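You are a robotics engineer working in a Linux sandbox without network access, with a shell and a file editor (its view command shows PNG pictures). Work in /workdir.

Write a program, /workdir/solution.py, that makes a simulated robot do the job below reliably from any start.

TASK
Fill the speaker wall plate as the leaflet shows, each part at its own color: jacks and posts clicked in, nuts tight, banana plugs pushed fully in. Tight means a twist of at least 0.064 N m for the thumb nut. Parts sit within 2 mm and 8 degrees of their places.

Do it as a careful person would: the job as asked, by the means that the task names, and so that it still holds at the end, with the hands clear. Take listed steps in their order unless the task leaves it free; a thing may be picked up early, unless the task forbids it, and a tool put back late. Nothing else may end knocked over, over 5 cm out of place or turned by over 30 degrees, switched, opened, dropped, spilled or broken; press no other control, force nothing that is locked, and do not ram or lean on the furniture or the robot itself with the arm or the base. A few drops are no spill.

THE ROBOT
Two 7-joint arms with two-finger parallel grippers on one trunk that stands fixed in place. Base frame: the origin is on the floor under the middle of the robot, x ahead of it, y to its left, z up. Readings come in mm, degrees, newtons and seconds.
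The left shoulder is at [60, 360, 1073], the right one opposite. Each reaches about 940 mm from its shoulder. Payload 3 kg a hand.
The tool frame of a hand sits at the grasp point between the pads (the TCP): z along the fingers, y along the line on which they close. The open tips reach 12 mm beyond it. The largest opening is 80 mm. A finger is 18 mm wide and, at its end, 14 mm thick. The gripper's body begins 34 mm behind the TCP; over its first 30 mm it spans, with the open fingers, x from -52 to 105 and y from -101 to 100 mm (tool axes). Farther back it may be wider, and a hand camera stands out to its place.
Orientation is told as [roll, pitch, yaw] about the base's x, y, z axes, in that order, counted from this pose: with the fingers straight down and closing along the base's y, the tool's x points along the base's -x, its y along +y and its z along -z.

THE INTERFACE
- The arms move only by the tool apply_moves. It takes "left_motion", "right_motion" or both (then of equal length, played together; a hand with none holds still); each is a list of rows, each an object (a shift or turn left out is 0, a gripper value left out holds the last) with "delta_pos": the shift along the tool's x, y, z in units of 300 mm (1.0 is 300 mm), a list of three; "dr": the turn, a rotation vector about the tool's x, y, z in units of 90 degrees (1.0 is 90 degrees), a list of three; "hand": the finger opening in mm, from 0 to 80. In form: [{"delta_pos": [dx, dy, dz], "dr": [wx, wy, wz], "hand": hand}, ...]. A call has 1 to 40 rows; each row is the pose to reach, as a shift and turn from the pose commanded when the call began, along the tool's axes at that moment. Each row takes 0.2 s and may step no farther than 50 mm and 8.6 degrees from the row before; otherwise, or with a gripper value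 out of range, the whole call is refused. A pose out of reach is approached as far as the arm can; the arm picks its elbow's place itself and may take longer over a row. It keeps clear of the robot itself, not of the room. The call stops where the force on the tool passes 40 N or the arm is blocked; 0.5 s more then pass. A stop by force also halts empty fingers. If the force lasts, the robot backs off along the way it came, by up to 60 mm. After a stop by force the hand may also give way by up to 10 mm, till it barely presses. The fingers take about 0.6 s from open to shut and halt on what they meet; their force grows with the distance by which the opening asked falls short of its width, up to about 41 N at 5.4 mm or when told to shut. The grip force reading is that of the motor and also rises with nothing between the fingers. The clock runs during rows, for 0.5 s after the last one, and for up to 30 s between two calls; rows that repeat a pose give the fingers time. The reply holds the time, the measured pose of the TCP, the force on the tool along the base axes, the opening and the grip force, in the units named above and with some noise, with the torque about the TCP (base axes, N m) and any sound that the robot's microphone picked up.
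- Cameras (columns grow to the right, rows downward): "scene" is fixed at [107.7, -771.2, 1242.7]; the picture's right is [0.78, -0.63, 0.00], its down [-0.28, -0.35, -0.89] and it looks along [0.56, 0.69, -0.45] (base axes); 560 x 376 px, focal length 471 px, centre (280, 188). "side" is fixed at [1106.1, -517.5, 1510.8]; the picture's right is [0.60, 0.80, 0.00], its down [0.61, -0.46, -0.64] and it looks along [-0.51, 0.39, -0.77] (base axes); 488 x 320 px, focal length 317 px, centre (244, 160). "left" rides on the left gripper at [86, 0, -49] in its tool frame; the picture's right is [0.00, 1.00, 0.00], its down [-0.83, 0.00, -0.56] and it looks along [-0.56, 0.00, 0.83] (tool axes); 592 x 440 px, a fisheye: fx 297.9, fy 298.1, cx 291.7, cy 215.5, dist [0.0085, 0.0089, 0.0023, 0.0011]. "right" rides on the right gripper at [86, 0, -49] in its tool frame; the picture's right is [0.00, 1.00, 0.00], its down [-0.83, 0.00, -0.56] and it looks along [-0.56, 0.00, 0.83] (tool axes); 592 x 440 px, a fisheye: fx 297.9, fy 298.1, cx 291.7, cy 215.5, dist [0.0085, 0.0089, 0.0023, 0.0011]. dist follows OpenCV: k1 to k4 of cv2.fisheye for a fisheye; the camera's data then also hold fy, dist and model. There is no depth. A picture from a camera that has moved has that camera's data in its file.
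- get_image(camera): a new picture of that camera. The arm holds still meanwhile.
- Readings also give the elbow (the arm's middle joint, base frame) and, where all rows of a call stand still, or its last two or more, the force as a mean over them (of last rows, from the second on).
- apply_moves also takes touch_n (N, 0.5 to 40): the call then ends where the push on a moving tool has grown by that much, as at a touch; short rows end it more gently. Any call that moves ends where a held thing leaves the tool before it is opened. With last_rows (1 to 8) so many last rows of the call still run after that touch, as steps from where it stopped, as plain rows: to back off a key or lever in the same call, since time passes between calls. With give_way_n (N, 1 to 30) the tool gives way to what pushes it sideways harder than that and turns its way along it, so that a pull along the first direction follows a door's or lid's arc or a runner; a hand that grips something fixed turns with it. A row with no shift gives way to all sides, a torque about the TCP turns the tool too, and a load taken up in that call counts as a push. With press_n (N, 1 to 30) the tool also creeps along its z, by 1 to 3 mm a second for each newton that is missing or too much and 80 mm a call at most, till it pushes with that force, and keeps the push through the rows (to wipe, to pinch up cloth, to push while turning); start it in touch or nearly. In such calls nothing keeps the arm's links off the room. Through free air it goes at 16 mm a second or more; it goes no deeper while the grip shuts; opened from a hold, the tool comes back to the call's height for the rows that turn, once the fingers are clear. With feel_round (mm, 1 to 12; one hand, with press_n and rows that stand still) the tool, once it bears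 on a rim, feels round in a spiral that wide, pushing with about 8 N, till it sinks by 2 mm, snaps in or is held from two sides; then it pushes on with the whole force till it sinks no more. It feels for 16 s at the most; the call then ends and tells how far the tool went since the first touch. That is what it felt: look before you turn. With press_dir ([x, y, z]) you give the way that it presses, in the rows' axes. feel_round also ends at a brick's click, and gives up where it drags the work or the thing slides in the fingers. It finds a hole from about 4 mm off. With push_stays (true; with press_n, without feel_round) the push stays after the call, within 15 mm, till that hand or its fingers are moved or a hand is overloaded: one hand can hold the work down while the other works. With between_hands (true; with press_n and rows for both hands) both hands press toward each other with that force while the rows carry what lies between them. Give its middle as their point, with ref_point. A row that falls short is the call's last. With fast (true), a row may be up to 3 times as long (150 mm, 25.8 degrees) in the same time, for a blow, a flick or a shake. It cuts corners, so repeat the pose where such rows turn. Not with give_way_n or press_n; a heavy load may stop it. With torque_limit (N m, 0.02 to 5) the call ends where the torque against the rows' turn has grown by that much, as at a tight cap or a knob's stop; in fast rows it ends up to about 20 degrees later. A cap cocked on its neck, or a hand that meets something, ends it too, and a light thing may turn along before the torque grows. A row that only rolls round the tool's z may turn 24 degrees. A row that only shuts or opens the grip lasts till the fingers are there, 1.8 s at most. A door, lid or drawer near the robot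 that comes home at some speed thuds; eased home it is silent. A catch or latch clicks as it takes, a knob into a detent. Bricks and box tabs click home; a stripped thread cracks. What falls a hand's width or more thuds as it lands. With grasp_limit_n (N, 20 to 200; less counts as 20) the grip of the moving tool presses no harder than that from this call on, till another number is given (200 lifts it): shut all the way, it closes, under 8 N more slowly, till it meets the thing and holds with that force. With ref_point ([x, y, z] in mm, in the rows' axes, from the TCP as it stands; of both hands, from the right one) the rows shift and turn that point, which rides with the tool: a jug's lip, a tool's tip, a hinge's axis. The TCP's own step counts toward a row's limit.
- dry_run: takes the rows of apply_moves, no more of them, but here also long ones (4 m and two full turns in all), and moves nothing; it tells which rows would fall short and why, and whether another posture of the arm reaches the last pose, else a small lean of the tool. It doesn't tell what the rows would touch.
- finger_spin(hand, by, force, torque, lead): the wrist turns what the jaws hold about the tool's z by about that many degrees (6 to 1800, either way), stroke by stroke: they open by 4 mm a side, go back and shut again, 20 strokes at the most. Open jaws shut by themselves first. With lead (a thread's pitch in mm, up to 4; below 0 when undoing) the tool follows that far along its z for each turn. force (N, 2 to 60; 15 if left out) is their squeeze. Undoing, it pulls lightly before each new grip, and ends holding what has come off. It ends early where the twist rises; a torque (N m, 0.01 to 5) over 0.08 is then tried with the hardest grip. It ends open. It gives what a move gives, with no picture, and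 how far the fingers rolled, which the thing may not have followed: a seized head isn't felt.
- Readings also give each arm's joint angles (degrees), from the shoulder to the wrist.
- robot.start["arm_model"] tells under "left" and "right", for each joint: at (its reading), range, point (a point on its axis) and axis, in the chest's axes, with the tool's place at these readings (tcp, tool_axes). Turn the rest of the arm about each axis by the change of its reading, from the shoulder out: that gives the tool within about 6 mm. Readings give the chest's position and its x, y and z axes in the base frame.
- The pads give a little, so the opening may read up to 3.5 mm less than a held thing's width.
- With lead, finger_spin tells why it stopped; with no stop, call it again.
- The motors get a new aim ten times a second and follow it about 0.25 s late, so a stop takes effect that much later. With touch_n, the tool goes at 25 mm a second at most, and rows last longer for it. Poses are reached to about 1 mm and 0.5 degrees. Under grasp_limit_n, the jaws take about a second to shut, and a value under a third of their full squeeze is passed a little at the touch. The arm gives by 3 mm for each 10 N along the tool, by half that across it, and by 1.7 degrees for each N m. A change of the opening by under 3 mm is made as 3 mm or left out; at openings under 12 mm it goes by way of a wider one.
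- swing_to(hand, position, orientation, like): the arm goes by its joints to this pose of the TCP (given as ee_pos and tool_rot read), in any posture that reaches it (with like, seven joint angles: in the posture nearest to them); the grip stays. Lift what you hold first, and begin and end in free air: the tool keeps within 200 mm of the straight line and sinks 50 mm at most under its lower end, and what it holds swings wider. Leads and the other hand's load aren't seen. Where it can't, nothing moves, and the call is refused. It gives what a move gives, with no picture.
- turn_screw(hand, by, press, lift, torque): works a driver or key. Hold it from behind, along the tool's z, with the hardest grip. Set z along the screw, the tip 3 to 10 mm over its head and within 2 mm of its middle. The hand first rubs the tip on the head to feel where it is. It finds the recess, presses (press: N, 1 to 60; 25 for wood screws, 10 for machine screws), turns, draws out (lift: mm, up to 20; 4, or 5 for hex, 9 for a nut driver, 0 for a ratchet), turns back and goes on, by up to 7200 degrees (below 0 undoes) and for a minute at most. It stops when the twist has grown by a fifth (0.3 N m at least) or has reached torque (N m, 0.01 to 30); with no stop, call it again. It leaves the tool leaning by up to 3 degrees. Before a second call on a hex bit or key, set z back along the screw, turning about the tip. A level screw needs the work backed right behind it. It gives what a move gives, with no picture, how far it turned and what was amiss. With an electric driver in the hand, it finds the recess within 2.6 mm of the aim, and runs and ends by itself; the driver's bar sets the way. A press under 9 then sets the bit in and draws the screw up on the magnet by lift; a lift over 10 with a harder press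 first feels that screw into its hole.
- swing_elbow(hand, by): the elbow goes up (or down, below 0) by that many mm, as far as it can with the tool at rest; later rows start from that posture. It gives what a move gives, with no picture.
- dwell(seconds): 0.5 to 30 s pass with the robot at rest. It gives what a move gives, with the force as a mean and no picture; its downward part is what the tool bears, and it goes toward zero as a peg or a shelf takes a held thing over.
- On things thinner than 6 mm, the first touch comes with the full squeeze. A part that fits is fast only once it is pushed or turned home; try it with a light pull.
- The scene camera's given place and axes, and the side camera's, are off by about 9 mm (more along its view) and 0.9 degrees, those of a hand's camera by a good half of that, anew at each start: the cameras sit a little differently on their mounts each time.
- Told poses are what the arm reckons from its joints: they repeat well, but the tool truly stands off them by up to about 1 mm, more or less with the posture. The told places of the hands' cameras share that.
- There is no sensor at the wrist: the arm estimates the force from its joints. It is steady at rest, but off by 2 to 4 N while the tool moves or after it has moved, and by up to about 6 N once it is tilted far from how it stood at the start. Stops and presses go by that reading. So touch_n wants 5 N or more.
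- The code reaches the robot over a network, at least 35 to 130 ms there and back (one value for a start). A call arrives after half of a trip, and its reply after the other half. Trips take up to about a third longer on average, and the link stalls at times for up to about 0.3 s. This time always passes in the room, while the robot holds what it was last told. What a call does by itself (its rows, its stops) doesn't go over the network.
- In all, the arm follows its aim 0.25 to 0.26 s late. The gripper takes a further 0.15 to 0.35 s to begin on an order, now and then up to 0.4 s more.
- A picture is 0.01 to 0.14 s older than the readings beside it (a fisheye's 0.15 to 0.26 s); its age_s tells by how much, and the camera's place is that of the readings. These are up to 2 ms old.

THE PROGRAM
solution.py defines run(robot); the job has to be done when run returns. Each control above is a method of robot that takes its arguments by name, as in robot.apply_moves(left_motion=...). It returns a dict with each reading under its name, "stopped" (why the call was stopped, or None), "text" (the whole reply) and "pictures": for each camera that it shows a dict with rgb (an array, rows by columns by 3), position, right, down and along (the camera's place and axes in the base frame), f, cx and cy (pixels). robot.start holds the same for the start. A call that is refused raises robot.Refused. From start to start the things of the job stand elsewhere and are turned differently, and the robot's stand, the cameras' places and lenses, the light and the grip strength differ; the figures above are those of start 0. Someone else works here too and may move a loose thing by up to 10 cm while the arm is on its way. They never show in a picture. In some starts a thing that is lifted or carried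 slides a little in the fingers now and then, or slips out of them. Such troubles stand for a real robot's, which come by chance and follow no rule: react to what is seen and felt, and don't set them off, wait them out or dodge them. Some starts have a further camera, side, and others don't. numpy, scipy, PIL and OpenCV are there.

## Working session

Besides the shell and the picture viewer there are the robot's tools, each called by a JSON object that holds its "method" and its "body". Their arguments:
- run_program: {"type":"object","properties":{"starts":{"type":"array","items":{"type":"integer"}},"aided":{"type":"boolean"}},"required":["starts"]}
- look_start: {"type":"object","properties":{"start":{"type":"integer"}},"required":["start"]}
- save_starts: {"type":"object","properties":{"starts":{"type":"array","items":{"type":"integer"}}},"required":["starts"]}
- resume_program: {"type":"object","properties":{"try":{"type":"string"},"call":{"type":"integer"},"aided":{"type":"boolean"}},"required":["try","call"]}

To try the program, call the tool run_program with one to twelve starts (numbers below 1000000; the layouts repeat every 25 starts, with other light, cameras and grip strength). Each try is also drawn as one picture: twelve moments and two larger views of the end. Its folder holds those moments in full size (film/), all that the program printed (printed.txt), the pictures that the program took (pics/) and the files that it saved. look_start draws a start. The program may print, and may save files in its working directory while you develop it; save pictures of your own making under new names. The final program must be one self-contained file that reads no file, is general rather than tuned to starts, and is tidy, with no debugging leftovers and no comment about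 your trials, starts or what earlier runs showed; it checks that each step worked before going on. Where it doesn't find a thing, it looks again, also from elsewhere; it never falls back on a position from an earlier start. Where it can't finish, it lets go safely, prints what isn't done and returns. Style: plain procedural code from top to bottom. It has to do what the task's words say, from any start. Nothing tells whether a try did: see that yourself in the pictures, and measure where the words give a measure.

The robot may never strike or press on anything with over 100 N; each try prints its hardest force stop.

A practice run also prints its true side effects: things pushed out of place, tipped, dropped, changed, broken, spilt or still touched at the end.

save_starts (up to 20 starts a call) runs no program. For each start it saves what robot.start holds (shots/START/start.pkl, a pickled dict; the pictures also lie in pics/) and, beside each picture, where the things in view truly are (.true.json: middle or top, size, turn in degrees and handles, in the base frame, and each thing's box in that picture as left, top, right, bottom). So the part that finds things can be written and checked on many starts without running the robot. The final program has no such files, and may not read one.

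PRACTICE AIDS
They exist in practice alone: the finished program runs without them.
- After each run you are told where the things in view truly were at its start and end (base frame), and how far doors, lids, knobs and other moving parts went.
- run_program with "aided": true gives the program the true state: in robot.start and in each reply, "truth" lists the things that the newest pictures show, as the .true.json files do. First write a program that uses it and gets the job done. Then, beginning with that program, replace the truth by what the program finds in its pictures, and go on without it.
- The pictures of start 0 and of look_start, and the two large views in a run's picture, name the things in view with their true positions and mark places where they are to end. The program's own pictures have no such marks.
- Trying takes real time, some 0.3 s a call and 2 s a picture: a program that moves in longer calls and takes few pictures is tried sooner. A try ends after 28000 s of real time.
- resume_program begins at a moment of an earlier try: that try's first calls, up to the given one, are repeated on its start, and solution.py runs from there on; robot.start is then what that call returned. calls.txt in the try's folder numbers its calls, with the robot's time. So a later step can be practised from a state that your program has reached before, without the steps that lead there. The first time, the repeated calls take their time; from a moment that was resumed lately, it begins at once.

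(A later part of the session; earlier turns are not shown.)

```bash
cd /workdir; cat src/80_fit* src/90_run*; cat dev/debug.py
```

```text
# ------------------------------------------------------------------ putting parts in

LEAST_TWIST = 0.09  # N m; the task's figure with a margin for the reading's noise


def sight_kit(job, arm, view):
    """The kit's pose as this arm reckons it in its present posture."""
    screens = job.fitted + ([carried(arm.held, arm.p, arm.R)] if arm.held else [])
    marks = fit_marks(view, job.kit, (5, 3, 2, 1.5), (1.5, 1.5, 0.4, 0.05, 0.05, 0.15), screens)
    note(job, "marks %.2f" % marks.match, marks.p - job.kit.p, turn_of(marks.R @ job.kit.R.T))  #D
    if marks.match < 0.3:
        job.lost_plate = True
        raise Setback("the plate's marks are not where they were")
    return marks


def lower_into(job, arm, seat, R, entry, inside):
    """Lowers the held part to the pose seat, R, feeling for the opening if need be. Gives how high it stays."""
    def descend():
        shift(job, arm, -(height() + 6) * Z, 1.5, touch_n=6)
        check_hold(job, arm)

    def height():
        return (arm.p + arm.R @ arm.held.p - seat)[2]

    tool = R @ arm.held.R.T
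    home_in(job, arm, seat - tool @ arm.held.p + (entry + 2.5) * Z, tool)
    descend()
    note(job, "lowered %.1f" % height(), level(arm.p + arm.R @ arm.held.p - seat))  #D
    if height() > inside:
        play(job, arm, [arm.aim] * 3, press_n=6, feel_round=3, press_dir=(-Z @ arm.aim[1]).tolist())
        descend()
        note(job, "felt %.1f" % height(), level(arm.p + arm.R @ arm.held.p - seat))  #D
    return height()


def roomy(job, arm, options, opening):
    """The first of the tool's poses that leaves room around the hand and that the arm can get to."""
    return next((option for option in sorted(options, key=lambda option: option.cost)
                 if clearance(option.p, option.R, opening, obstacles(job), job.kit.p[2]) > 0
                 and can_travel(job, arm, option.p, option.R)), None)


def note_in(job, goal):
    goal.part = part_at(goal.kind, goal.colour, seat_of(job.kit, goal), job.kit.R)
    job.fitted.append(goal.part)


def note_out(job, goal):
    job.fitted = [part for part in job.fitted if part is not goal.part]
    goal.part = None


def put_in(job, arm):
    """Puts the held part into one of its holes, pushes it home if the hold allows, and lets go."""
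    name, kind = arm.held.kind, KINDS[arm.held.kind]
    options = [Record(goal=goal, p=option.p + kind.rest * Z, R=option.R, yaw=option.yaw,
                      cost=option.cost + job.doubt * job.chance.random())
               for goal in open_goals(job, arm.held) for option in seatings(job, arm, arm.held, seat_of(job.kit, goal))]
    option = roomy(job, arm, options, arm.opening + 4)
    if not option:
        arm.held.then = "move"
        raise Setback(f"the {name} cannot be put in as it is held")
    goal = job.working = option.goal
    goal.found_empty = False
    travel(job, arm, option.p + (kind.entry + 18) * Z, option.R)
    view = look(job, arm)
    sight_held(job, arm, view)
    kit = sight_kit(job, arm, view)
    R = turn((option.yaw + heading(kit.R[:, 0])) * Z)
    height = lower_into(job, arm, seat_of(kit, goal), R, kind.entry, kind.inside)
    if height > kind.inside:
        raise Setback(f"the {name} stays {height:.0f} mm above its place")
    if name == "post":
        click(job, arm, name, kind.rest + 1, 22)
        goal.clicked = True
    if name == "plug":
        check_posts(job)
    let_go(job, arm)
    note_in(job, goal)
    lift(job, arm, 28)


def click(job, arm, name, way, force):
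    """Pushes down, harder if need be, till a snap is heard."""
    for more in (0, 5):
        heard = len(job.sounds)
        push(job, arm, way, force + more)
        if job.sounds[heard:][-1:] == ["snap"]:
            return
    raise Setback(f"the {name} did not click")


def post_is_loose(job):
    return job.sounds[-1:] == ["pop"]


def check_posts(job):
    if post_is_loose(job):
        raise Setback("a post was heard to come loose")


# ------------------------------------------------------------------ making parts fast

def hover_over(job, goal, height, opening):
    """Takes a hand upright over a hole. Gives the arm, and the tool point at this height over the seat."""
    p = seat_of(job.kit, goal) + height * Z
    for arm in sorted(job.arms, key=lambda arm: arm.parked + strain(arm, p, oriented(heading(p - arm.shoulder))) / 3):
        poses = [oriented(heading(job.kit.R[:, 0]) + yaw) for yaw in range(0, 360, 15)]
        options = [Record(p=p, R=R, cost=strain(arm, p, R) + 0.02 * turn_between(R, arm.R)) for R in poses]
        option = roomy(job, arm, [option for option in options if option.cost < math.inf], opening)
        if option:
            travel(job, arm, p + 25 * Z, option.R, opening)
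            return arm, seat_of(sight_kit(job, arm, look(job, arm)), goal) + height * Z
    raise Setback(f"neither hand gets to the {goal.kind}")


def feel_top(job, goal):
    """Touches the part's top with shut finger tips. Gives the arm, its aim at the seated top, and the excess."""
    kind = KINDS[goal.kind]
    arm, p = hover_over(job, goal, overhang(goal.part.solids, -Z) + TIP + kind.rest + 1.5, 0)
    p = p - (kind.rest + 1.5) * Z
    home_in(job, arm, p + (kind.entry + 5) * Z, arm.aim[1])
    shift(job, arm, -(kind.entry + 10) * Z, 1.5, touch_n=5)
    excess = arm.p[2] - p[2]
    note(job, "top of", goal.kind, "%.1f" % excess)  #D
    if not -2.5 < excess < kind.rest + 2.5:
        note_out(job, goal)
        goal.found_empty = job.stale = True
        raise Setback(f"the top of the {goal.kind} is {excess:.0f} mm from where it belongs")
    return arm, p, excess


def rolling(p, R, angle, step):
    """Poses that turn the tool about its own axis; angles above 0 tighten."""
    count = math.ceil(abs(angle) / step + 1e-6)
    return [(p, R @ turn(angle * i / count * Z)) for i in range(count + 1)]


def rub_down(job, arm, p, height):
    """Spins the nut on with shut finger tips that rest lightly on it. Gives the height that they end at.

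    Rubbing it bears far less on the post than a grip that is a little off its axis would.
    """
    above, on = p + (height + 4) * Z, p + (height - 1.4) * Z
    back = rolling(above, arm.aim[1], twist_of(arm, *arm.aim) - middle_twist(arm) - 120, 23)
    forth = rolling(on, back[-1][1], 240, 23)
    play(job, arm, back[:1] + back + forth[:1] + forth + forth[-1:], 0)
    note(job, "rubbed %.1f" % (arm.p[2] - p[2]), level(arm.p - p))  #D
    return arm.p[2] - p[2]


def twist_nut(job, arm, p, start, force):
    """Gives the nut a short turn between the finger tips, from the wrist's twist start on.

    Gives the twist with which it resisted, and the tool point that centres the fingers on it better.
    """
    def torque():
        call(job, "dwell", seconds=1.0)
        return arm.torque[2]

    R = oriented(heading(p - arm.shoulder) + start)
    home_in(job, arm, p, R)
    free = arm.force
    grip(job, arm, 0, force)
    relief = np.clip((arm.force - free) @ R[:, 1] / 6, -0.7, 0.7) * R[:, 1]
    play(job, arm, rolling(arm.aim[0] + relief, arm.aim[1], 16, 3))
    turning = torque()
    grip(job, arm, 25)
    twist = turning - torque()
    note(job, "twist %.2f" % twist, start, force, level(arm.p - p), relief)  #D
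    check_posts(job)
    return twist, p + relief


def tighten(job, goal):
    """Runs the nut down its thread, and twists it till it resists hard enough.

    The pads get a purchase on the nut only where they meet its ridges, so each grip is taken at another angle.
    """
    arm, p, excess = feel_top(job, goal)
    for force, first in ((20, 0), (26, 4), (32, 2)):
        heights = [excess]
        while not goal.run_down:
            heights.append(rub_down(job, arm, p, heights[-1]))
            stalled = heights[-2] - heights[-1] < 0.35
            goal.run_down = len(heights) > 10 or (stalled and len(heights) > 2 and (
                len(heights) > 5 or heights[-3] - heights[-1] < 0.6))
            check_posts(job)
        excess = heights[-1]
        lift(job, arm, 6)
        play(job, arm, rolling(*arm.aim, twist_of(arm, *arm.aim) - first, 23), 25)
        hold = p + (excess - 4.2) * Z
        for start in range(first, 30, 8):
            twist, hold = twist_nut(job, arm, hold, start, force)
            if twist > LEAST_TWIST:
                lift(job, arm, 25)
                return
        lift(job, arm, 12)
        goal.run_down = False
    raise Setback("the nut does not come tight")


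def click_post(job, hole):
    """Takes the post in this hole by its collar, raises it a little and pushes it home."""
    post = Record(kind="post", hole=hole)
    stack = [part for part in job.fitted if norm(level(part.p - seat_of(job.kit, post))) < 5]
    job.fitted = [part for part in job.fitted if all(part is not each for each in stack)]
    try:
        arm, p = hover_over(job, post, TIP + 2.8, 26)
    finally:
        job.fitted += stack
    reach_for(job, arm, p)
    grip(job, arm, 0, 20)
    grip(job, arm, 0)
    try:
        lift(job, arm, 6)
        shift(job, arm, -10 * Z, 1.5, touch_n=6)
        click(job, arm, "post", 3, 22)
    finally:
        grip(job, arm, 26)
    lift(job, arm, 60)


def fasten(job, goal):
    """Finishes what a part needs once it is in its hole."""
    job.working = goal
    if goal.kind == "nut":
        tighten(job, goal)
    elif not goal.clicked:
        arm, p, excess = feel_top(job, goal)
        if goal.kind == "plug" and excess > 1:
            push(job, arm, excess, 12)
        if goal.kind == "jack" and excess > 2:
            click(job, arm, goal.kind, excess, 24)
            note(job, "clicked at %.1f" % (arm.p[2] - p[2]))  #D
        lift(job, arm, 20)
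        if goal.kind == "post":
            click_post(job, goal.hole)
    check_posts(job)
    job.goals = [each for each in job.goals if each is not goal]


def unplug(job, goal):
    arm, p = hover_over(job, goal, KINDS["plug"].neck + TIP, 24)
    reach_for(job, arm, p)
    close_on(job, arm, placed(goal.part, p - (KINDS["plug"].neck + TIP) * Z, job.kit.R), "top", 12.4, "move")
    note_out(job, goal)
    lift(job, arm, 45)


def mend_post(job):
    """Clicks a post in again, unless it snaps back once the hands are off it. A plug has to come out for that."""
    goal = job.working
    for arm in job.arms:
        park(job, arm)
    if post_is_loose(job) and goal.kind == "plug" and goal.part:
        unplug(job, goal)
    elif post_is_loose(job):
        click_post(job, goal.hole)


# ------------------------------------------------------------------ the job

PATIENCE = 36  # how many steps one part may take


def new_job(robot):
    arms = [Record(name=name, held=None, parked=False, correction=np.zeros(6), light=np.array([1.0, 1, 1, 0, 0, 0]),
                   shoulder=np.add(robot.start["chest position"], robot.start["arm_model"][name]["point"][0]))
            for name in ("left", "right")]
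    job = Record(robot=robot, arms=arms, sounds=[], kit=None, table=None, lost_plate=True, stale=True, surveys=0,
                 edges=None, bulky=[], loose=[], fitted=[], goals=None, working=None, failures=[], doubt=0,
                 chance=np.random.default_rng(0))
    job.calls, job.reply = 0, robot.start  #D
    take_readings(job, robot.start)
    for arm in arms:
        arm.aim = arm.p, arm.R
    return job


def get_bearings(job):
    """Finds the plate, reads off what goes where, and looks for the parts."""
    find_plate(job)
    views = measure_plate(job)
    job.lost_plate = False
    if job.goals is None:
        jacks, poles = read_colours(views, job.kit)
        places = {"jack": zip(jacks, JACK_HOLES), "bushing": zip([WHITE] * 4, POST_HOLES)}
        job.goals = [Record(kind=kind, colour=colour, hole=hole, part=None,
                            found_empty=False, clicked=False, run_down=False)
                     for kind in KINDS for colour, hole in places.get(kind, zip(poles, POST_HOLES))]
        note(job, "colours", jacks, poles)  #D
    survey(job, views)


def due_parts(job):
    return [part for part in job.loose if part.kind == job.goals[0].kind and open_goals(job, part)]


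def next_step(job):
    """Does the one thing that is due now."""
    holder = next((arm for arm in job.arms if arm.held), None)
    if holder:
        check_hold(job, holder)
        then = "move" if post_is_loose(job) or job.lost_plate else holder.held.then
        return {"fit": put_in, "hand over": hand_over, "move": set_down}[then](job, holder)
    if job.lost_plate:
        return get_bearings(job)
    for arm in job.arms:
        straighten(job, arm)
    if post_is_loose(job):
        return mend_post(job)
    for part in due_parts(job):
        for goal in open_goals(job, part):
            if norm(level(part.p - seat_of(job.kit, goal))) < 6 and not goal.part and not goal.found_empty:
                job.loose = [each for each in job.loose if each is not part]
                note_in(job, goal)  # it may have fallen into its hole, which a touch will tell
    for goal in job.goals:
        if goal.part:
            return fasten(job, goal)
    if due_parts(job) and not job.stale:
        return take(job, due_parts(job))
    survey(job)
    if not due_parts(job):
        raise Setback(f"no {NAMES[job.goals[0].colour]} {job.goals[0].kind} is to be seen")


def clear_hands(job):
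    for arm in job.arms:
        for step in ([set_down] if arm.held else []) + [park]:
            try:
                step(job, arm)
            except (Setback, job.robot.Refused) as setback:
                print(setback)


def run(robot):
    job = new_job(robot)
    job = restored(job)  #D
    steps = setbacks = 0
    while job.goals != [] and steps < PATIENCE:
        steps, left = steps + 1, len(job.goals or ())
        note_step(job)  #D
        try:
            next_step(job)
        except (Setback, robot.Refused) as setback:
            print(setback)
            note(job, "SETBACK", setback)  #D
            setbacks += 1
            for arm in job.arms:
                if arm.held and setbacks % 3 == 0:
                    arm.held.then = "move"
        if len(job.goals or ()) < left:
            steps = setbacks = 0
        job.doubt = 3 * setbacks + max(0, steps - 7)
    if job.kit:
        clear_hands(job)
    if job.goals is None:
        print("Not done: the plate could not be measured.")
    for goal in job.goals or ():
        print(f"Not done: the {NAMES[goal.colour]} {goal.kind} at {goal.hole}.")
    note_end(job)  #D


import time as _time, pickle as _pickle, base64 as _b64, traceback as _tb
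np.set_printoptions(precision=2, suppress=True, linewidth=220)
_LOG = []
_T0 = _time.time()
_VIEWS = []
STATE = None
STOP = None
LIMIT = 3000


def note(job, *words):
    if not _LOG:
        _LOG.append(open("log.txt", "w"))
        print("began", _T0, file=_LOG[0])
    print(job.calls, "t%.0f/%.0f" % (job.reply.get("clock", 0), _time.time() - _T0), *words, file=_LOG[0], flush=True)


def note_move(job, arm, piece, opening, limits):
    r = job.reply
    extra = [l[:170] for l in r["text"].split("\n") if not l.startswith(("clock", "left_", "right_", "chest", "left joints", "right joints"))]
    note(job, "  mv", arm.name[0], len(piece), np.round(arm.p, 1), "e", np.round(arm.p - piece[-1][0], 1), "%.1f" % norm(turn_of(arm.R @ piece[-1][1].T)),
         "F", r[arm.name + "_contact_force"], "o", arm.opening, {k: v for k, v in limits.items() if k != "press_dir"} or "", extra or "")


def _flat(thing):
    return {k: v for k, v in vars(thing).items() if k not in ("skin", "solids", "rivals")}


def note_view(job, arm, picture, view):
    truth = _LAST.get("truth")
    job.truth = truth
    _pickle.dump(dict(picture=picture, arm=arm.name, correction=arm.correction, light=arm.light, truth=truth, kit=(job.kit.p, job.kit.R) if job.kit else None,
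                      arms=[dict(name=a.name, p=a.p, R=a.R, opening=a.opening, parked=a.parked, held=_flat(a.held) if a.held else None) for a in job.arms],
                      fitted=[_flat(p) for p in job.fitted], loose=[_flat(p) for p in job.loose], bulky=job.bulky,
                      joints=job.reply[arm.name + "_joint angles"]), open("v%04d.pkl" % job.calls, "wb"))


_LAST = {}
_CENTRE = {"post": 0.5, "nut": 8.6, "bushing": 0.95, "plug": 6.5, "jack": 0}


def _vs_truth(job, part):
    c = part.p + part.R[:, 2] * _CENTRE[part.kind]
    near = [t for t in (getattr(job, "truth", None) or []) if part.kind in t["name"] and norm(c - t["centre"]) < 30]
    if not near:
        return ""
    t = min(near, key=lambda t: norm(c - t["centre"]))
    return "| true off %s tilt %s yaw %s" % (np.round(np.array(t["centre"]) - c, 1), t["tilt"], wrap(t["yaw"] + 180))


def note_parts(job, tag, parts):
    for p in parts:
        note(job, tag, NAMES[p.colour], p.kind, np.round((p.p - job.kit.p) @ job.kit.R, 1), "tilt %.0f head %.0f" % (angle_between(Z, p.R[:, 2]), heading(p.R[:, 2] if abs(p.R[2, 2]) < .9 else p.R[:, 0])),
             "share %.2f match %.2f" % (p.share, p.match), _vs_truth(job, p) if tag != "survey" else "")


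def note_option(job, o):
    if o:
        note(job, "option", o.arm.name, NAMES[o.part.colour], o.part.kind, o.style, o.then, np.round(o.p), "lean %.0f twist %.0f open %.0f/%.0f cost %.1f room %.0f" % (
            angle_between(-Z, o.R[:, 2]), twist_of(o.arm, o.p, o.R), o.opening, o.width, o.cost, o.room))


def note_held(job, holder, view, seen):
    new = relative(seen, holder.p, holder.R)
    note(job, "held", seen.kind, "match %.2f" % seen.match, "shift", new.p - holder.held.p, "turn", turn_of(new.R @ holder.held.R.T), "tilt %.0f" % angle_between(Z, seen.R[:, 2]), _vs_truth(job, seen))


def note_step(job):
    robot, job.robot = job.robot, None
    reply, job.reply = job.reply, {k: v for k, v in job.reply.items() if k != "pictures"}
    for p in job.loose + job.fitted + [a.held for a in job.arms if a.held]:
        vars(p).pop("rivals", None)
    _pickle.dump(job, open("s%04d.pkl" % job.calls, "wb"))
    job.robot = robot
    note(job, "STEP goals", len(job.goals or ()), "held", [a.held and (a.held.kind, a.held.then) for a in job.arms])
    if STOP and eval(STOP):
        raise SystemExit("stopped for debugging")


def note_end(job):
    note(job, "END", job.goals and len(job.goals))


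class _Spy:
    def __init__(self, robot):
        self._robot = robot

    def __getattr__(self, name):
        thing = getattr(self._robot, name)
        if name in ("apply_moves", "get_image", "dry_run", "dwell") and (_time.time() - _T0 > LIMIT or _time.time() > UNTIL):
            raise SystemExit("stopped by the real-time guard")
        if name != "get_image":
            return thing

        def spy(**arguments):
            reply = thing(**arguments)
            truth = reply.get("truth")
            _LAST["truth"] = truth.get("things", truth) if isinstance(truth, dict) else truth
            return reply
        return spy


def restored(job):
    robot = job.robot
    if STATE:
        job = _pickle.loads(__import__("zlib").decompress(_b64.b64decode(STATE)))
    job.robot = _Spy(robot)
    return job


_run = run


def run(robot):
    try:
        if STATE:
            globals()["new_job"] = lambda robot: Record(robot=robot)
        _run(robot)
    except SystemExit as e:
        print(e)
    except Exception:
        print(_tb.format_exc()[-1500:])
```

```bash
cd /workdir; cat src/20_sight* src/30_plate*
```

```text
# ------------------------------------------------------------------ cameras

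def view_of(picture, correction=np.zeros(6)):
    """A picture with its camera's pose, corrected by a shift and a turn in the camera's axes."""
    axes = np.stack([picture["right"], picture["down"], picture["along"]], 1).astype(float)
    view = Record(rgb=np.ascontiguousarray(picture["rgb"]), dist=picture.get("dist"),
                  focal=np.array([picture["f"], picture.get("fy", picture["f"])]),
                  centre=np.array([picture["cx"], picture["cy"]]) - 0.5,
                  told=(np.array(picture["position"], float), Rotation.from_matrix(axes).as_matrix()),
                  screens=[], tints=None)
    view.smooth = np.uint16(200 * cv2.GaussianBlur(np.sqrt(view.rgb.astype(np.float32) * 255 + 500), (0, 0), 0.6))
    return corrected(view, correction)


def corrected(view, correction):
    eye, axes = view.told
    return Record(**{**vars(view), "eye": eye + axes @ correction[:3], "axes": axes @ turn(correction[3:])})


def project(view, points):
    x, y, z = np.moveaxis((points - view.eye) @ view.axes, -1, 0)
    if view.dist is None:
        scale = 1 / np.maximum(z, 1e-3)
    else:
        r = np.hypot(x, y) + 1e-9
        angle = np.arctan2(r, z)
        scale = angle * np.polyval([*view.dist[::-1], 1], angle * angle) / r
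    return np.stack([x * scale, y * scale], -1) * view.focal + view.centre


def sample(image, pixels, how=cv2.INTER_LINEAR):
    """The image's values at a grid of pixel positions."""
    return cv2.remap(image, pixels.astype(np.float32), None, how)


def trace(eye, rays, thing, shrink=0.0):
    """For each ray: at what multiple of its length it first meets the thing, and on which colour."""
    eye, rays = (eye - thing.p) @ thing.R, thing.R.T @ rays.T + 1e-9
    depth, colour = np.full(rays.shape[1], np.inf), np.zeros(rays.shape[1], int)
    flat = rays[0] ** 2 + rays[1] ** 2
    for solid in thing.solids:
        start, half = eye - solid.centre, solid.half - shrink
        if half[2] <= 0:
            continue
        middle, span = -start[:, None] / rays, half[:, None] / np.abs(rays)
        if solid.round:
            closest = -(start[0] * rays[0] + start[1] * rays[1]) / flat
            square = closest ** 2 - (start[0] ** 2 + start[1] ** 2 - half[0] ** 2) / flat
            middle[:2], span[:2] = closest, np.sign(square) * np.sqrt(np.abs(square))
        enter, leave = (middle - span).max(0), (middle + span).min(0)
        hit = (enter < leave) & (enter > 0) & (enter < depth)
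        depth[hit], colour[hit] = enter[hit], solid.colour
    return depth, colour


def in_sight(view, points, screens=()):
    """Which points the view shows: inside its picture, and behind neither a hand nor the screens."""
    flat = points.reshape(-1, 3)
    pixels, size = project(view, flat), np.array(view.rgb.shape[1::-1])
    seen = ((pixels > 4) & (pixels < size - 5)).all(1)
    if view.dist is not None:
        seen &= norm(pixels - view.centre, axis=1) < 0.525 * size[0]
    for screen in [*view.screens, *screens]:
        seen[seen] = trace(view.eye, flat[seen] - view.eye, screen, 0.15)[0] > 1
    return seen.reshape(points.shape[:-1])


def level_grid(centre, half_x, half_y, cell, R=EYE):
    """Points on a level plane: rows run along x, columns along y."""
    xs, ys = (np.arange(-round(half / cell), round(half / cell) + 1) * cell for half in (half_x, half_y))
    return centre + xs[:, None, None] * R[:, 0] + ys[None, :, None] * R[:, 1]


# ------------------------------------------------------------------ colours

def ramp(values, none, full):
    return np.clip((values - none) / (full - none), 0, 1)


def chroma(rgb):
    logs = np.log(rgb + 12)
    return logs - logs.mean(-1, keepdims=True)


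def balance(view, kit):
    """What white and the table look like to this camera, from a view of the plate."""
    def median(points, screens):
        return np.median(sample(view.rgb, project(view, points))[in_sight(view, points, screens)], 0)

    white = median(level_grid(kit.p + PLATE_TOP * Z, 50, 78, 4, kit.R), [])
    table = median(level_grid(kit.p, 130, 180, 6, kit.R), [body(FIXTURES, kit.p, kit.R)])
    return np.r_[white / white.mean(), chroma(table * white.mean() / white)]


def tint(view, light):
    """Gives the view a map for each colour: how well each pixel shows it, from 0 to 1."""
    rgb = (cv2.GaussianBlur(view.rgb.astype(np.float32), (0, 0), 0.7) / light[:3]).astype(np.float32)
    hue, rich, bright = cv2.split(cv2.cvtColor(rgb + 5, cv2.COLOR_RGB2HSV))

    def shade(middle, width, least):
        return ramp(np.abs(wrap(hue - middle)), width + 9, width) * ramp(rich, least - 0.12, least) * ramp(bright, 16, 32)

    maps = np.zeros((TABLE + 1, *hue.shape), np.float32)
    table_hue = cv2.cvtColor(np.exp(light[None, None, 3:]).astype(np.float32), cv2.COLOR_RGB2HSV)[0, 0]
    maps[BLUE] = shade(219, 14, 0.57 if abs(table_hue[0] - 219) > 30 else max(0.5, table_hue[1] + 0.24))
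    maps[TABLE] = ramp(norm(chroma(rgb) - light[3:], axis=2), 0.22, 0.12) * ramp(bright, 22, 42) * (1 - maps[BLUE])
    maps[RED] = shade(2, 12, 0.5)
    maps[GREEN] = shade(135, 28, 0.38)
    maps[PURPLE] = shade(268, 20, 0.4)
    maps[GOLD] = shade(43, 15, 0.33) * ramp(bright, 25, 55)
    maps[WOOD] = shade(40, 12, 0.18) * ramp(rich + bright / 1100, 0.8, 0.68)
    maps[LIT_WOOD] = maps[WOOD] * ramp(bright, 70, 110)
    maps[WHITE] = ramp(rich, 0.24, 0.14) * ramp(bright, 70, 130)
    maps[SHINE] = np.maximum(maps[GOLD], ramp(rich, 0.5, 0.3) * ramp(rgb[..., 0], 200, 235))
    coloured = maps[[TABLE, RED, GREEN, PURPLE, BLUE]].max(0)
    maps[BLACK] = ramp(bright, 120, 80) * (1 - np.maximum(coloured, maps[GOLD] * ramp(bright, 45, 80)))
    maps[HOLE] = ramp(bright, 150, 80) * (1 - maps[[GREEN, PURPLE, BLUE]].max(0))
    maps[INK] = ramp(rgb.min(2), 250, 60)
    view.tints = np.uint8(maps * 255 + 0.5)
    return view


def tints_at(view, pixels):
    return np.stack([sample(tint, pixels) for tint in view.tints]) / np.float32(255)


# ------------------------------------------------------------------ fitting shapes to edges

def outline(thing, eye, spacing=1.5):
    """Points on the thing's edges and contours as seen from the eye, with their tangents."""
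    eye = (eye - thing.p) @ thing.R
    points, tangents = [], []

    def line(middle, axis, half):
        count = int(min(2 * half / spacing, 16))
        steps = (np.arange(count) - (count - 1) / 2) * 1.8 * half / max(count, 1)
        points.append(middle + steps[:, None] * EYE[axis])
        tangents.append(np.tile(EYE[axis], (count, 1)))

    for solid in thing.solids:
        centre, half = solid.centre, solid.half
        levels = (1, -1) if half[2] > 0.1 else (1,)
        if solid.round:
            count = int(np.clip(2 * np.pi * half[0] / spacing, 10, 32))
            angles = np.arange(count) * 2 * np.pi / count
            spokes = np.stack([np.cos(angles), np.sin(angles), 0 * angles], 1)
            for side in levels:
                points.append(centre + half[0] * spokes + side * half[2] * Z)
                tangents.append(cross(Z, spokes))
            away = level(eye - centre)
            aside = math.degrees(math.acos(min(1, half[0] / (norm(away) + 1e-9))))
            for side in (1, -1):
                line(centre + half[0] * turn(side * aside * Z) @ unit(away), 2, half[2])
        else:
            for i in (1, -1):
                for j in levels:
                    line(centre + half * [0, i, j], 0, half[0])
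                    line(centre + half * [i, 0, j], 1, half[1])
                    line(centre + half * [i, j, 0], 2, half[2])
    return np.vstack(points), np.vstack(tangents)


def find_edges(view, thing, reach, screens=()):
    """Searches the picture across each visible edge of the thing, up to reach pixels either way.

    Gives the edge points in the thing's frame, the pixels found for them, the directions
    across the edges, and how clear each edge is (0 to 1).
    """
    local, tangents = outline(thing, view.eye)
    points, tangents = local @ thing.R.T + thing.p, tangents @ thing.R.T
    seen = in_sight(view, points, [thing, *screens])
    local, points, tangents = local[seen], points[seen], tangents[seen]
    if not len(points):
        return local, np.zeros((0, 2)), np.zeros((0, 2)), np.zeros(0)
    rays = points - view.eye
    aside = 0.2 * unit(cross(tangents, rays))
    before, after = (trace(view.eye, rays + side * aside, thing)[1] for side in (-1, 1))
    pixels = project(view, points)
    along = unit(project(view, points + 0.1 * tangents) - pixels)
    across = project(view, points + aside) - pixels
    across = unit(across - along * (across * along).sum(1, keepdims=True))

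    steps = np.arange(-reach - 2, reach + 2.01, 0.25)
    lines = pixels[:, None] + steps[:, None] * across[:, None]
    rows = np.arange(len(lines))
    slope = norm(ndimage.gaussian_filter1d(sample(view.smooth, lines, cv2.INTER_CUBIC) / 50, 2, 1, 1), axis=2)
    tints = tints_at(view, lines)
    change = 12 * ndimage.gaussian_filter1d(tints[after, rows] - tints[before, rows], 4, 1, 1)
    fitting = np.where((before == after)[:, None], 0.3, np.clip(change, 0, 1))
    merit = np.minimum(slope / 25, 1.5) * fitting * np.exp(-0.5 * (steps / reach) ** 2)
    peak = np.zeros(slope.shape, bool)
    peak[:, 4:-4] = ((slope >= np.roll(slope, 1, 1)) & (slope > np.roll(slope, -1, 1)))[:, 4:-4]
    best = np.clip((merit * peak).argmax(1), 1, len(steps) - 2)
    left, top, right = (slope[rows, best + i] for i in (-1, 0, 1))
    offset = steps[best] + 0.125 * np.clip((left - right) / (left - 2 * top + right - 1e-9), -1, 1)
    return local, pixels + offset[:, None] * across, across, np.minimum(3 * (merit * peak)[rows, best], 1)


def edge_errors(view, p, R, edges):
    local, pixels, across, clearness = edges
    return ((project(view, local @ R.T + p) - pixels) * across).sum(1) * clearness


def settle(thing, views, spread, reaches=(4, 3, 2, 1.5), screens=(), frame=EYE):
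    """The thing, moved until its edges lie on those in the views.

    spread tells how far it may plausibly shift along, and turn about, the frame's axes.
    The result's match is the share of its edges that were found where they belong.
    """
    spread = np.array(spread, float)

    def moved(x):
        step = x * spread
        return thing.p + frame @ step[:3], turn(frame @ step[3:]) @ thing.R

    def errors(x):
        p, R = moved(x)
        return np.concatenate([edge_errors(view, p, R, found) for view, found in zip(views, edges)])

    def softened(x):
        e = errors(x) / (0.3 * reach)
        return np.r_[1.5 * x, np.sign(e) * np.sqrt(np.log1p(e * e))]

    x = np.zeros(6)
    for reach in reaches:
        edges = [find_edges(view, body(thing.solids, *moved(x)), reach, screens) for view in views]
        x = least_squares(softened, x, max_nfev=8).x
    clearness = np.concatenate([found[3] for found in edges])
    close = np.abs(errors(x)) < 0.8 * clearness
    p, R = moved(x)
    return Record(**{**vars(thing), "p": p, "R": R, "match": (clearness * close).sum() / max(len(close), 20)})


# ------------------------------------------------------------------ finding the plate

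def plate_pattern(yaw, cell):
    """The plate and its cradle as seen from straight above, in rough colours."""
    kit = body(PLATE + CRADLE + MARKS + OPENINGS, np.zeros(3), turn(yaw * Z))
    fine = level_grid(PLATE_TOP * Z, 60, 90, cell / 3)
    colours = trace(1e5 * Z, fine.reshape(-1, 3) - 1e5 * Z, kit)[1].reshape(fine.shape[:2])
    shades = np.full(TABLE + 1, 0.3, np.float32)
    shades[[WHITE, WOOD, HOLE]] = 1.0, 0.55, 0.1
    return cv2.blur(shades[colours], (3, 3))[::3, ::3]


def match_plate(view, centre, half, heights, patterns, cell):
    """The best place for the plate in one view: its score, the kit's origin and its yaw."""
    pale = cv2.GaussianBlur(view.rgb.min(2).astype(np.float32), (0, 0), 0.7)
    best = (0.0, None, None)
    for height in heights:
        grid = level_grid(level(centre) + (height + PLATE_TOP) * Z, half + 60, half + 90, cell)
        above = sample(pale, project(view, grid))
        above += 8 * (np.indices(above.shape).sum(0) % 2)  # keeps blank areas from matching
        for yaw, pattern in patterns.items():
            scores = cv2.matchTemplate(above, pattern, cv2.TM_CCOEFF_NORMED)
            row, column = np.unravel_index(scores.argmax(), scores.shape)
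            if scores[row, column] > best[0]:
                middle = grid[row + pattern.shape[0] // 2, column + pattern.shape[1] // 2]
                best = (scores[row, column], middle - PLATE_TOP * Z, yaw)
    return best


def fit_marks(view, kit, reaches=(4, 3, 2, 1.5), spread=(9, 9, 9, 3, 3, 3), screens=()):
    """The kit's pose as the printed marks on the plate give it in one view."""
    marks = body(MARKS + [box(PLATE_TOP - 0.1, PLATE_TOP, 500, 500, WHITE)], kit.p, kit.R)
    return settle(marks, [view], spread, reaches, screens)


def calibrate(sightings, table_height=None):
    """The kit's pose and each hand camera's correction that best explain all sightings of the marks.

    A sighting is a hand, its view and the marks' pose in that view.
    """
    hands = sorted({hand for hand, _, _ in sightings})
    edges = [find_edges(view, marks, 1.5) for _, view, marks in sightings]
    first = sightings[0][2]
    mount = np.array([4, 4, 7, 0.4, 0.4, 0.4])
    wobble = np.array([0.4, 0.4, 0.4, 0.06, 0.06, 0.06])

    def unpack(x):
        corrections = dict(zip(hands, x[4:4 + 6 * len(hands)].reshape(-1, 6) * mount))
        p = first.p + x[:3] if table_height is None else level(first.p + x[:3]) + table_height * Z
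        return (p, turn((heading(first.R[:, 0]) + x[3]) * Z), corrections,
                x[4 + 6 * len(hands):].reshape(-1, 6) * wobble)

    def errors(x):
        p, R, corrections, wobbles = unpack(x)
        return np.concatenate([x[4:]] + [
            1.5 * edge_errors(corrected(view, corrections[hand] + off), p, R, found)
            for (hand, view, _), found, off in zip(sightings, edges, wobbles)])

    x = least_squares(errors, np.zeros(4 + 6 * len(hands) + 6 * len(sightings)), loss="soft_l1", f_scale=2).x
    p, R, corrections, _ = unpack(x)
    return body(FIXTURES, p, R), corrections
```

```bash
cd /workdir; cat src/40_parts*; cat dev/lg; ls; ls dev
```

```text
# ------------------------------------------------------------------ finding the parts

LEAFLET_WIDTH, LEAFLET_LEAN = 405, 27
LOOK_ALIKES = {GOLD: [WOOD, LIT_WOOD], SHINE: [WOOD, LIT_WOOD, WHITE], WHITE: [WHITE], BLACK: [HOLE, INK], HOLE: [HOLE]}


def ground(kit, points):
    """The height of the kit's top surface over the table, at each point."""
    local = (points - kit.p) @ kit.R
    height = np.zeros(points.shape[:-1])
    for solid in FIXTURES:
        over = (np.abs(local - solid.centre) < solid.half)[..., :2].all(-1)
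        height = np.maximum(height, over * (solid.centre[2] + solid.half[2]))
    return height


def evidence(view, grid, scenery):
    """For each colour, how much the view speaks for it and against the scenery at the grid's points.

    Also gives how much it could speak for it at most, and how deep the scenery lies along the rays to it.
    """
    rays = grid.reshape(-1, 3) - view.eye
    depth, behind = np.full(len(rays), np.inf), np.full(len(rays), TABLE)
    for thing in scenery:
        reached, colour = trace(view.eye, rays, thing)
        behind, depth = np.where(reached < depth, colour, behind), np.minimum(depth, reached)
    depth, behind = depth.reshape(grid.shape[:2]), behind.reshape(1, *grid.shape[:2])
    tints = tints_at(view, project(view, grid))
    seen = in_sight(view, grid) & (depth > 1)
    telling = np.ones(tints.shape, np.float32) * seen
    for colour, alike in LOOK_ALIKES.items():
        telling[colour] *= np.where(np.isin(behind[0], alike), 0.3, 1)
    return (tints - np.maximum(np.take_along_axis(tints, behind, 0), 0.3 * (1 - tints))) * seen, telling, depth


def table_map(views, grid, screens):
    """Where some view shows bare table at the grid's points, how white the rest is, and what is seen at all."""
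    bare, white, count = 0, 0, 0
    for view in views:
        seen = in_sight(view, grid, screens) & (unit(view.eye - grid)[..., 2] > 0.4)
        tints = tints_at(view, project(view, grid)) * seen
        bare = np.maximum(bare, cv2.blur(tints[TABLE], (2, 2)))
        white, count = white + tints[WHITE], count + seen
    return bare > 0.6, white / np.maximum(count, 1), count > 0


def largest(mask):
    labels, count = ndimage.label(mask)
    return labels == 1 + np.bincount(labels.ravel(), minlength=2)[1:].argmax()


def find_leaflet(grid, bare, white, kit):
    """The leaflet as a slab that leans back from its foot, the long straight front of a white area."""
    sheet = ~bare & (white > 0.5) & ((grid - kit.p) @ kit.R[:, 0] > 75)
    fronts = grid[1:][sheet[1:] & ndimage.binary_dilation(bare, iterations=1)[:-1] & ~sheet[:-1]]
    best = fronts[:0]
    for yaw in np.arange(-25, 25.1, 1.0) if len(fronts) else []:
        depth = fronts @ turn(yaw * Z) @ kit.R[:, 0]
        near = np.abs(depth - depth[:, None]) < 3.5
        row = fronts[near[near.sum(1).argmax()]]
        best = row if len(row) > len(best) else best
    if len(best) < 30:
        return []
    along = np.linalg.svd(best - best.mean(0))[2][0]
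    along *= np.sign(along @ kit.R[:, 1])
    ends = np.sort((best - best.mean(0)) @ along)[[1, -2]]
    half = max(np.ptp(ends), 2 * LEAFLET_WIDTH - np.ptp(ends)) / 2 + 8
    R = axes_from(cross(along, Z), Z) @ turn(LEAFLET_LEAN * Y)
    return [body([box(-10, 285, 60, half, WHITE, 58)], best.mean(0) + along * ends.mean(), R)]


def surroundings(views, kit):
    """The table's extent in the kit's frame, and everything bulky that stands on it."""
    cell = 4
    grid = level_grid(kit.p + kit.R @ [60, -40, 0], 380, 520, cell, kit.R)
    bare, white, _ = table_map(views, grid, [kit])
    bulky = find_leaflet(grid, bare, white, kit)
    bare, _, seen = table_map(views, grid, [kit, *bulky])
    top = (grid[largest(ndimage.binary_opening(bare, iterations=2))] - kit.p) @ kit.R
    low, high = np.percentile(top[:, :2], [0.1, 99.9], axis=0)
    local = ((grid - kit.p) @ kit.R)[..., :2]
    taken = seen & ~bare & ((local > low + cell) & (local < high - cell)).all(-1)
    labels, count = ndimage.label(ndimage.binary_opening(taken, np.ones((8, 8))))
    for label in range(1, count + 1):
        patch = ndimage.binary_dilation(labels == label, iterations=3, mask=taken)
        (x, y), sides, yaw = cv2.minAreaRect(local[patch].astype(np.float32))
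        height = 45 if max(sides) < 120 else 110
        bulky.append(body([box(0, height, sides[0] / 2 + cell, sides[1] / 2 + cell)],
                          kit.p + kit.R @ [x, y, 0], kit.R @ turn(yaw * Z)))
    return (low, high), bulky


def likely_places(views, kit, scenery, region, colours):
    """Places in the region (a level grid) where the views agree on a spot of one of the colours."""
    grid = region + (ground(kit, region)[..., None] + 10) * Z
    total, count = 0, 0.1
    for view in views:
        maps, telling, _ = evidence(view, grid, scenery)
        weight = np.minimum((250 * unit(view.eye - grid)[..., 2] / norm(grid - view.eye, axis=2)) ** 4, 2)
        total, count = total + maps * weight, count + telling[OTHER] * weight
    cell = norm(region[0, 0] - region[0, 1])
    for colour in colours:
        mean = np.maximum(total[colour] / count, 0)
        wide = ndimage.gaussian_filter(mean, 16 / cell)
        spots = ndimage.gaussian_filter(mean, 3.5 / cell) - wide
        peaks = (spots == ndimage.maximum_filter(spots, int(24 / cell))) & (spots > 0.16) & (spots > 1.3 * wide)
        for row, column in sorted(np.argwhere(peaks), key=lambda at: -spots[tuple(at)])[:30]:
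            yield colour, grid[row, column]


def resting_poses(kind, colour, place, kit):
    """The ways in which a part can rest with its middle at this place."""
    poses = []
    for tilt in KINDS[kind].tilts:
        yaws = range(0, 360, 15) if tilt % 180 else range(0, 90, 15) if kind == "jack" else [0]
        for yaw in yaws:
            part = part_at(kind, colour, place, turn(yaw * Z) @ turn(tilt * Y))
            height = kit.p[2] + ground(kit, place) + overhang(part.solids, part.R[2])
            poses.append(placed(part, level(2 * place - middle_of(part)) + height * Z, part.R))
    return poses


def rack_places(kit, kind):
    return [kit.p + kit.R @ [*slot, KINDS[kind].in_rack] for slot in SLOTS.get(kind, [])]


def is_racked(kit, part):
    return part.R[2, 2] > 0.9 and any(norm(part.p - p) < 5 for p in rack_places(kit, part.kind))


def correlate(image, mask):
    """The image's sum under the mask, for each place that the mask can have on it."""
    shifts = np.subtract(image.shape, mask.shape) + 1
    return np.lib.stride_tricks.sliding_window_view(image, shifts)[mask].sum(0)


def weigh(guesses, views, kit, scenery, reach):
    """The guesses, each shifted sideways by up to reach to where the views support it best; the best first.

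    A guess's support is the area that speaks for it, its share how much of each main colour is there.
    """
    cell = 1.5
    margin = round(reach / cell)
    middle = np.mean([middle_of(guess) for guess in guesses], 0)
    middle[2] = max(middle[2], kit.p[2] + ground(kit, middle) + 8)
    grid = level_grid(middle, 33 + margin * cell, 33 + margin * cell, cell)
    inner = np.s_[margin:len(grid) - margin, margin:len(grid) - margin]
    sights = [evidence(view, grid, scenery) for view in views]
    weighed = []
    for guess in guesses:
        found, area, spill = {}, {}, 0
        for view, (maps, telling, behind) in zip(views, sights):
            depth, colours = (a.reshape(grid[inner].shape[:2]) for a in
                              trace(view.eye, grid[inner].reshape(-1, 3) - view.eye, guess))
            slant = unit(view.eye - guess.p)[2] * cell ** 2
            for colour in {solid.colour for solid in guess.solids}:
                mask = (colours == colour) & (depth < behind[inner])
                found[colour] = found.get(colour, 0) + slant * correlate(maps[colour], mask)
                area[colour] = area.get(colour, 0) + slant * telling[colour][inner][mask].sum()
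            halo = cv2.dilate(np.uint8(colours > 0), np.ones((7, 7))) > (colours > 0)
            spill = spill + slant * correlate(np.maximum(maps[guess.colour], 0), halo)
        support = sum(found.values()) - 0.5 * spill
        at = np.unravel_index(support.argmax(), support.shape)
        whole = sum(area.values()) + 1e-6
        shifted = placed(guess, guess.p + cell * np.array([at[0] - margin, at[1] - margin, 0]), guess.R)
        shifted.support = support[at] / len(views)
        shifted.share = min([support[at] / whole] + [0.25 + found[c][at] / area[c] for c in area if area[c] > 0.2 * whole])
        weighed.append(shifted)
    return sorted(weighed, key=lambda guess: -guess.support)


def closest_views(views, place, scenery, count=3):
    seeing = [view for view in views if in_sight(view, place + 6 * np.array([X, -X, Y, -Y]), scenery).all()]
    return sorted(seeing, key=lambda view: norm(view.eye - place) / unit(view.eye - place)[2])[:count]


def refine(part, views, kit, scenery):
    """The part with its pose fitted to its edges. Unless it leans on the kit, it rests as it was guessed to."""
    if is_racked(kit, part):
        return settle(part, views, (2, 2, 0.4, 1, 1, 3), screens=scenery)
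    sway = 2 if part.kind == "jack" and abs(part.R[2, 2]) < 0.9 else 0.4
    part = settle(part, views, (3, 3, 0.2, sway, sway, 8), screens=scenery)
    if distance_to(kit, part.skin @ part.R.T + part.p).min() < -1:
        part = settle(part, views, (2, 2, 1, 6, 6, 4), screens=scenery)
    return part


def decide(guesses, views, kit, scenery):
    """Of the best guesses that differ in their axes, the one that colours and edges together bear out."""
    rivals = []
    for guess in guesses:
        if guess.support > 0.7 * guesses[0].support and len(rivals) < 5 and all(
                angle_between(guess.R[:, 2], rival.R[:, 2]) > 50 for rival in rivals):
            rivals.append(guess)
    rivals = weigh([refine(rival, views, kit, scenery) for rival in rivals], views, kit, scenery, 0)

    def merit(part):
        unsteady = part.R[2, 2] < -0.9 or (part.kind in ("bushing", "nut") and part.R[2, 2] < 0.9)
        return part.match + part.support / rivals[0].support - 0.08 * unsteady

    decide.rivals = [(merit(r), r) for r in rivals]  #D
    return max(rivals, key=merit)


def detect(views, kit, scenery, low, high, wanted):
    """The loose parts that the views show between two corners, given in the kit's frame.

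    wanted holds the pairs of kind and colour to look for.
    """
    def inside(place):
        local = ((place - kit.p) @ kit.R)[:2]
        return ((local > low) & (local < high)).all()

    region = level_grid(kit.p + kit.R @ [*(low + high) / 2, 0], *(high - low) / 2 + 8, 2.5, kit.R)
    colours = {colour for _, colour in wanted} | ({SHINE} if any(kind == "nut" for kind, _ in wanted) else set())
    options = [([part_at(kind, colour, p, kit.R)], 1.5) for kind, colour in wanted
               for p in rack_places(kit, kind) if inside(p)]
    options += [(resting_poses(kind, colour, place, kit), 9)
                for spot, place in likely_places(views, kit, scenery, region, colours) if inside(place)
                for kind, colour in wanted if colour == spot or (kind, spot) == ("nut", SHINE)]
    candidates = []
    for poses, reach in options:
        near = closest_views(views, middle_of(poses[0]) + 6 * Z, scenery)
        if near:
            candidates.append((weigh(poses, near, kit, scenery, reach), near))
    parts = []
    for guesses, near in sorted(candidates, key=lambda pair: -pair[0][0].support * max(pair[0][0].share, 0)):
        best = guesses[0]
        if best.share > (0.2 if is_racked(kit, best) else 0.3) and inside(middle_of(best)) and all(
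                distance_to(part, middle_of(best)[None])[0] > 4 for part in parts):
            parts.append(decide(guesses, near, kit, scenery))
            parts[-1].rivals = decide.rivals  #D
    detect.guesses = [(g[0], near) for g, near in candidates]  #D
    return parts
#!/bin/bash
# lg RUN FROM TO
awk -v a=$2 -v b=$3 '$1+0>=a && $1+0<=b' /workdir/runs/$1/log.txt | sed -e "s/the force on the tool changed[^']*//; s/the commanded pose[^']*//; s/'grasp_limit_n': /G/; s/'touch_n': /T/; s/  */ /g; s/stopped in row \([0-9]*\) ([a-z]* hand): /stop\1 /" | cut -c1-${4:-170}
build.py
dev
mont.py
pics
runs
shots
solution.py
src
src_034
src_037
start0
up.py
v
T.py
V.py
a.log
b.log
ba.py
ba2.py
ba8.pkl
base0.py
base1.py
cal.pkl
cam.py
debug.py
det.pkl
deta.bak
deta.pkl
detb.pkl
detx.pkl
e1.py
e10.py
e11.py
e12.py
e13.py
e14.py
e15.py
e16.py
e17.py
e18.py
e19.py
e2.py
e20.py
e21.py
e22.py
e23.py
e24.py
e25.py
e26.py
e27.py
e28.py
e29.py
e3.py
e4.py
e5.py
e6.py
e7.py
e8.py
e9.py
ed.py
edgefit.py
f1.py
far.py
fitfix.py
fitk.py
fitk2.py
fitparts.py
fs.py
g1.py
g2.log
g2.pkl
g2.py
g3.py
h1.py
h2.py
h3.py
h4.py
h5.py
hand.py
j1.py
k1.py
k2.py
k3.py
kdata.pkl
lay.py
lay2.py
lg
lg.sh
p1.py
p2.py
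px.pkl
r1.py
sv.py
sv2.py
sv3.py
t1.py
t10.py
t11.py
t12.py
t13.py
t14.py
t15.py
t16.py
t17.py
t18.py
t19.log
t19.py
t2.py
t20.py
t3.py
t4.py
t5.py
t6.py
t7.py
t8.py
t9.py
tr.py
u1.py
u2.py
vs.py
x_dry.py
x_mini.py
x_nut.py
x_take.py
```

```bash
cd /workdir; ls runs | tail -20; grep -n -E "SETBACK|swung|option|STEP|dry" runs/038_start21/log.txt | cut -c1-260 | head -80
```

```text
034_start3
034_start5
034_start6
034_start8
035_start22
036_start13
036_start17
036_start18
037_start0
037_start13
037_start17
037_start18
037_start21
037_start22
037_start4
037_start5
038_start15
038_start21
038_start22
038_start9
2:0 t0/0 STEP goals 0 held [None, None]
63:52 t83/177 STEP goals 3 held [None, None]
65:54 t107/194 option left green jack top fit [701. 140. 772.] lean 0 twist 20 open 30/18 cost 1.2 room 81
69:59 t112/203 option left green jack top fit [700. 141. 773.] lean 0 twist 19 open 30/18 cost 1.1 room 82
75:64 t119/212 STEP goals 3 held [('jack', 'fit'), None]
91:76 t135/239 STEP goals 3 held [None, None]
101:84 t147/256 STEP goals 2 held [None, None]
103:86 t153/264 option right blue jack anyhow move [729. -24. 755.] lean 0 twist -17 open 38/26 cost 36.7 room 38
107:91 t158/273 option right blue jack anyhow move [724. -25. 756.] lean 8 twist -28 open 41/29 cost 39.0 room 35
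112:95 t166/282 STEP goals 2 held [None, ('jack', 'move')]
117:100 t176/295 STEP goals 2 held [None, None]
119:102 t181/302 option left blue jack anyhow move [518. -29. 755.] lean 0 twist 11 open 39/26 cost 35.6 room 215
123:107 t186/310 option left blue jack foot hand over [512. -37. 758.] lean 24 twist 99 open 31/15 cost 22.1 room 205
128:111 t197/319 SETBACK the fingers closed to 20 mm on a jack of 15 mm
129:111 t197/319 STEP goals 2 held [None, None]
130:112 t197/322 option left blue jack foot hand over [512. -37. 758.] lean 24 twist 99 open 31/15 cost 33.3 room 205
134:117 t201/331 option left blue jack anyhow move [513. -34. 763.] lean 32 twist -76 open 30/18 cost 41.0 room 207
140:122 t216/345 STEP goals 2 held [('jack', 'move'), None]
145:127 t224/354 STEP goals 2 held [None, None]
147:129 t230/360 option right blue jack foot hand over [512. -32. 757.] lean 16 twist 5 open 30/14 cost 13.8 room 210
151:134 t235/369 option right blue jack foot hand over [512. -33. 757.] lean 16 twist 3 open 30/14 cost 14.7 room 212
157:139 t243/376 STEP goals 2 held [None, ('jack', 'hand over')]
169:149 t264/410 STEP goals 2 held [('jack', 'fit'), None]
170:150 t264/412 dry left hand would fall short: row 9, 10, 11, 12 (row 9: joint 1 at its end (1 is at the shoulder); short by 9.0 mm and 8.0 degrees; another posture of the arm reaches the last pose)
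171:151 t264/413 dry left hand would fall short: row 4, 5, 6 (row 4: joint 1 at its end (1 is at the shoulder); short by 37.0 mm and 9.0 degrees; another posture of the arm reaches the last pose)
172:151 t264/413 SETBACK the jack cannot be put in as it is held
173:151 t264/413 STEP goals 2 held [('jack', 'move'), None]
178:156 t274/425 STEP goals 2 held [None, None]
180:158 t282/433 swung left [-29. -32.   8. 160.   5.  51. -26.] [ 380.  490. 1002.]
181:159 t286/438 swung right [-29. -31.   8. 160.   5.  51. -26.] [ 381. -490. 1001.]
182:160 t286/438 option right blue jack top fit [520.  12. 774.] lean 0 twist -79 open 30/18 cost 4.0 room 208
186:165 t291/447 option right blue jack top fit [519.  11. 773.] lean 0 twist 12 open 30/18 cost 5.8 room 194
192:170 t302/460 STEP goals 2 held [None, ('jack', 'fit')]
208:182 t319/490 STEP goals 2 held [None, None]
218:190 t331/506 STEP goals 1 held [None, None]
220:192 t336/512 option left purple jack anyhow move [733. 191. 755.] lean 0 twist 11 open 46/34 cost 36.9 room 49
224:197 t341/522 option left purple jack anyhow move [734. 193. 755.] lean 0 twist 9 open 46/34 cost 38.8 room 48
229:201 t349/529 STEP goals 1 held [('jack', 'move'), None]
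234:206 t359/544 STEP goals 1 held [None, None]
235:207 t364/550 swung right [-29. -31.   8. 160.   5.  51. -26.] [ 381. -490. 1000.]
236:208 t364/551 option left purple jack anyhow move [520. -26. 755.] lean 0 twist 10 open 46/34 cost 35.2 room 212
240:213 t368/558 option left purple jack anyhow move [520. -24. 755.] lean 0 twist 8 open 46/34 cost 34.7 room 210
245:217 t375/565 STEP goals 1 held [('jack', 'move'), None]
250:222 t381/576 STEP goals 1 held [None, None]
251:223 t381/577 option left purple jack anyhow move [520. -26. 755.] lean 0 twist 10 open 46/34 cost 34.7 room 212
255:228 t384/584 option left purple jack anyhow move [521. -23. 755.] lean 0 twist 8 open 46/34 cost 34.5 room 210
260:232 t392/593 STEP goals 1 held [('jack', 'move'), None]
265:237 t399/603 STEP goals 1 held [None, None]
267:239 t404/607 option right purple jack foot hand over [511. -32. 757.] lean 16 twist 5 open 31/15 cost 13.5 room 211
271:244 t409/617 option right purple jack foot hand over [513. -34. 757.] lean 16 twist 9 open 31/15 cost 17.5 room 205
277:249 t416/624 STEP goals 1 held [None, ('jack', 'hand over')]
289:259 t438/656 STEP goals 1 held [('jack', 'fit'), None]
302:268 t452/681 STEP goals 1 held [None, None]
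303:269 t456/686 swung right [-29. -31.   8. 160.   5.  51. -26.] [ 380. -490. 1000.]
```

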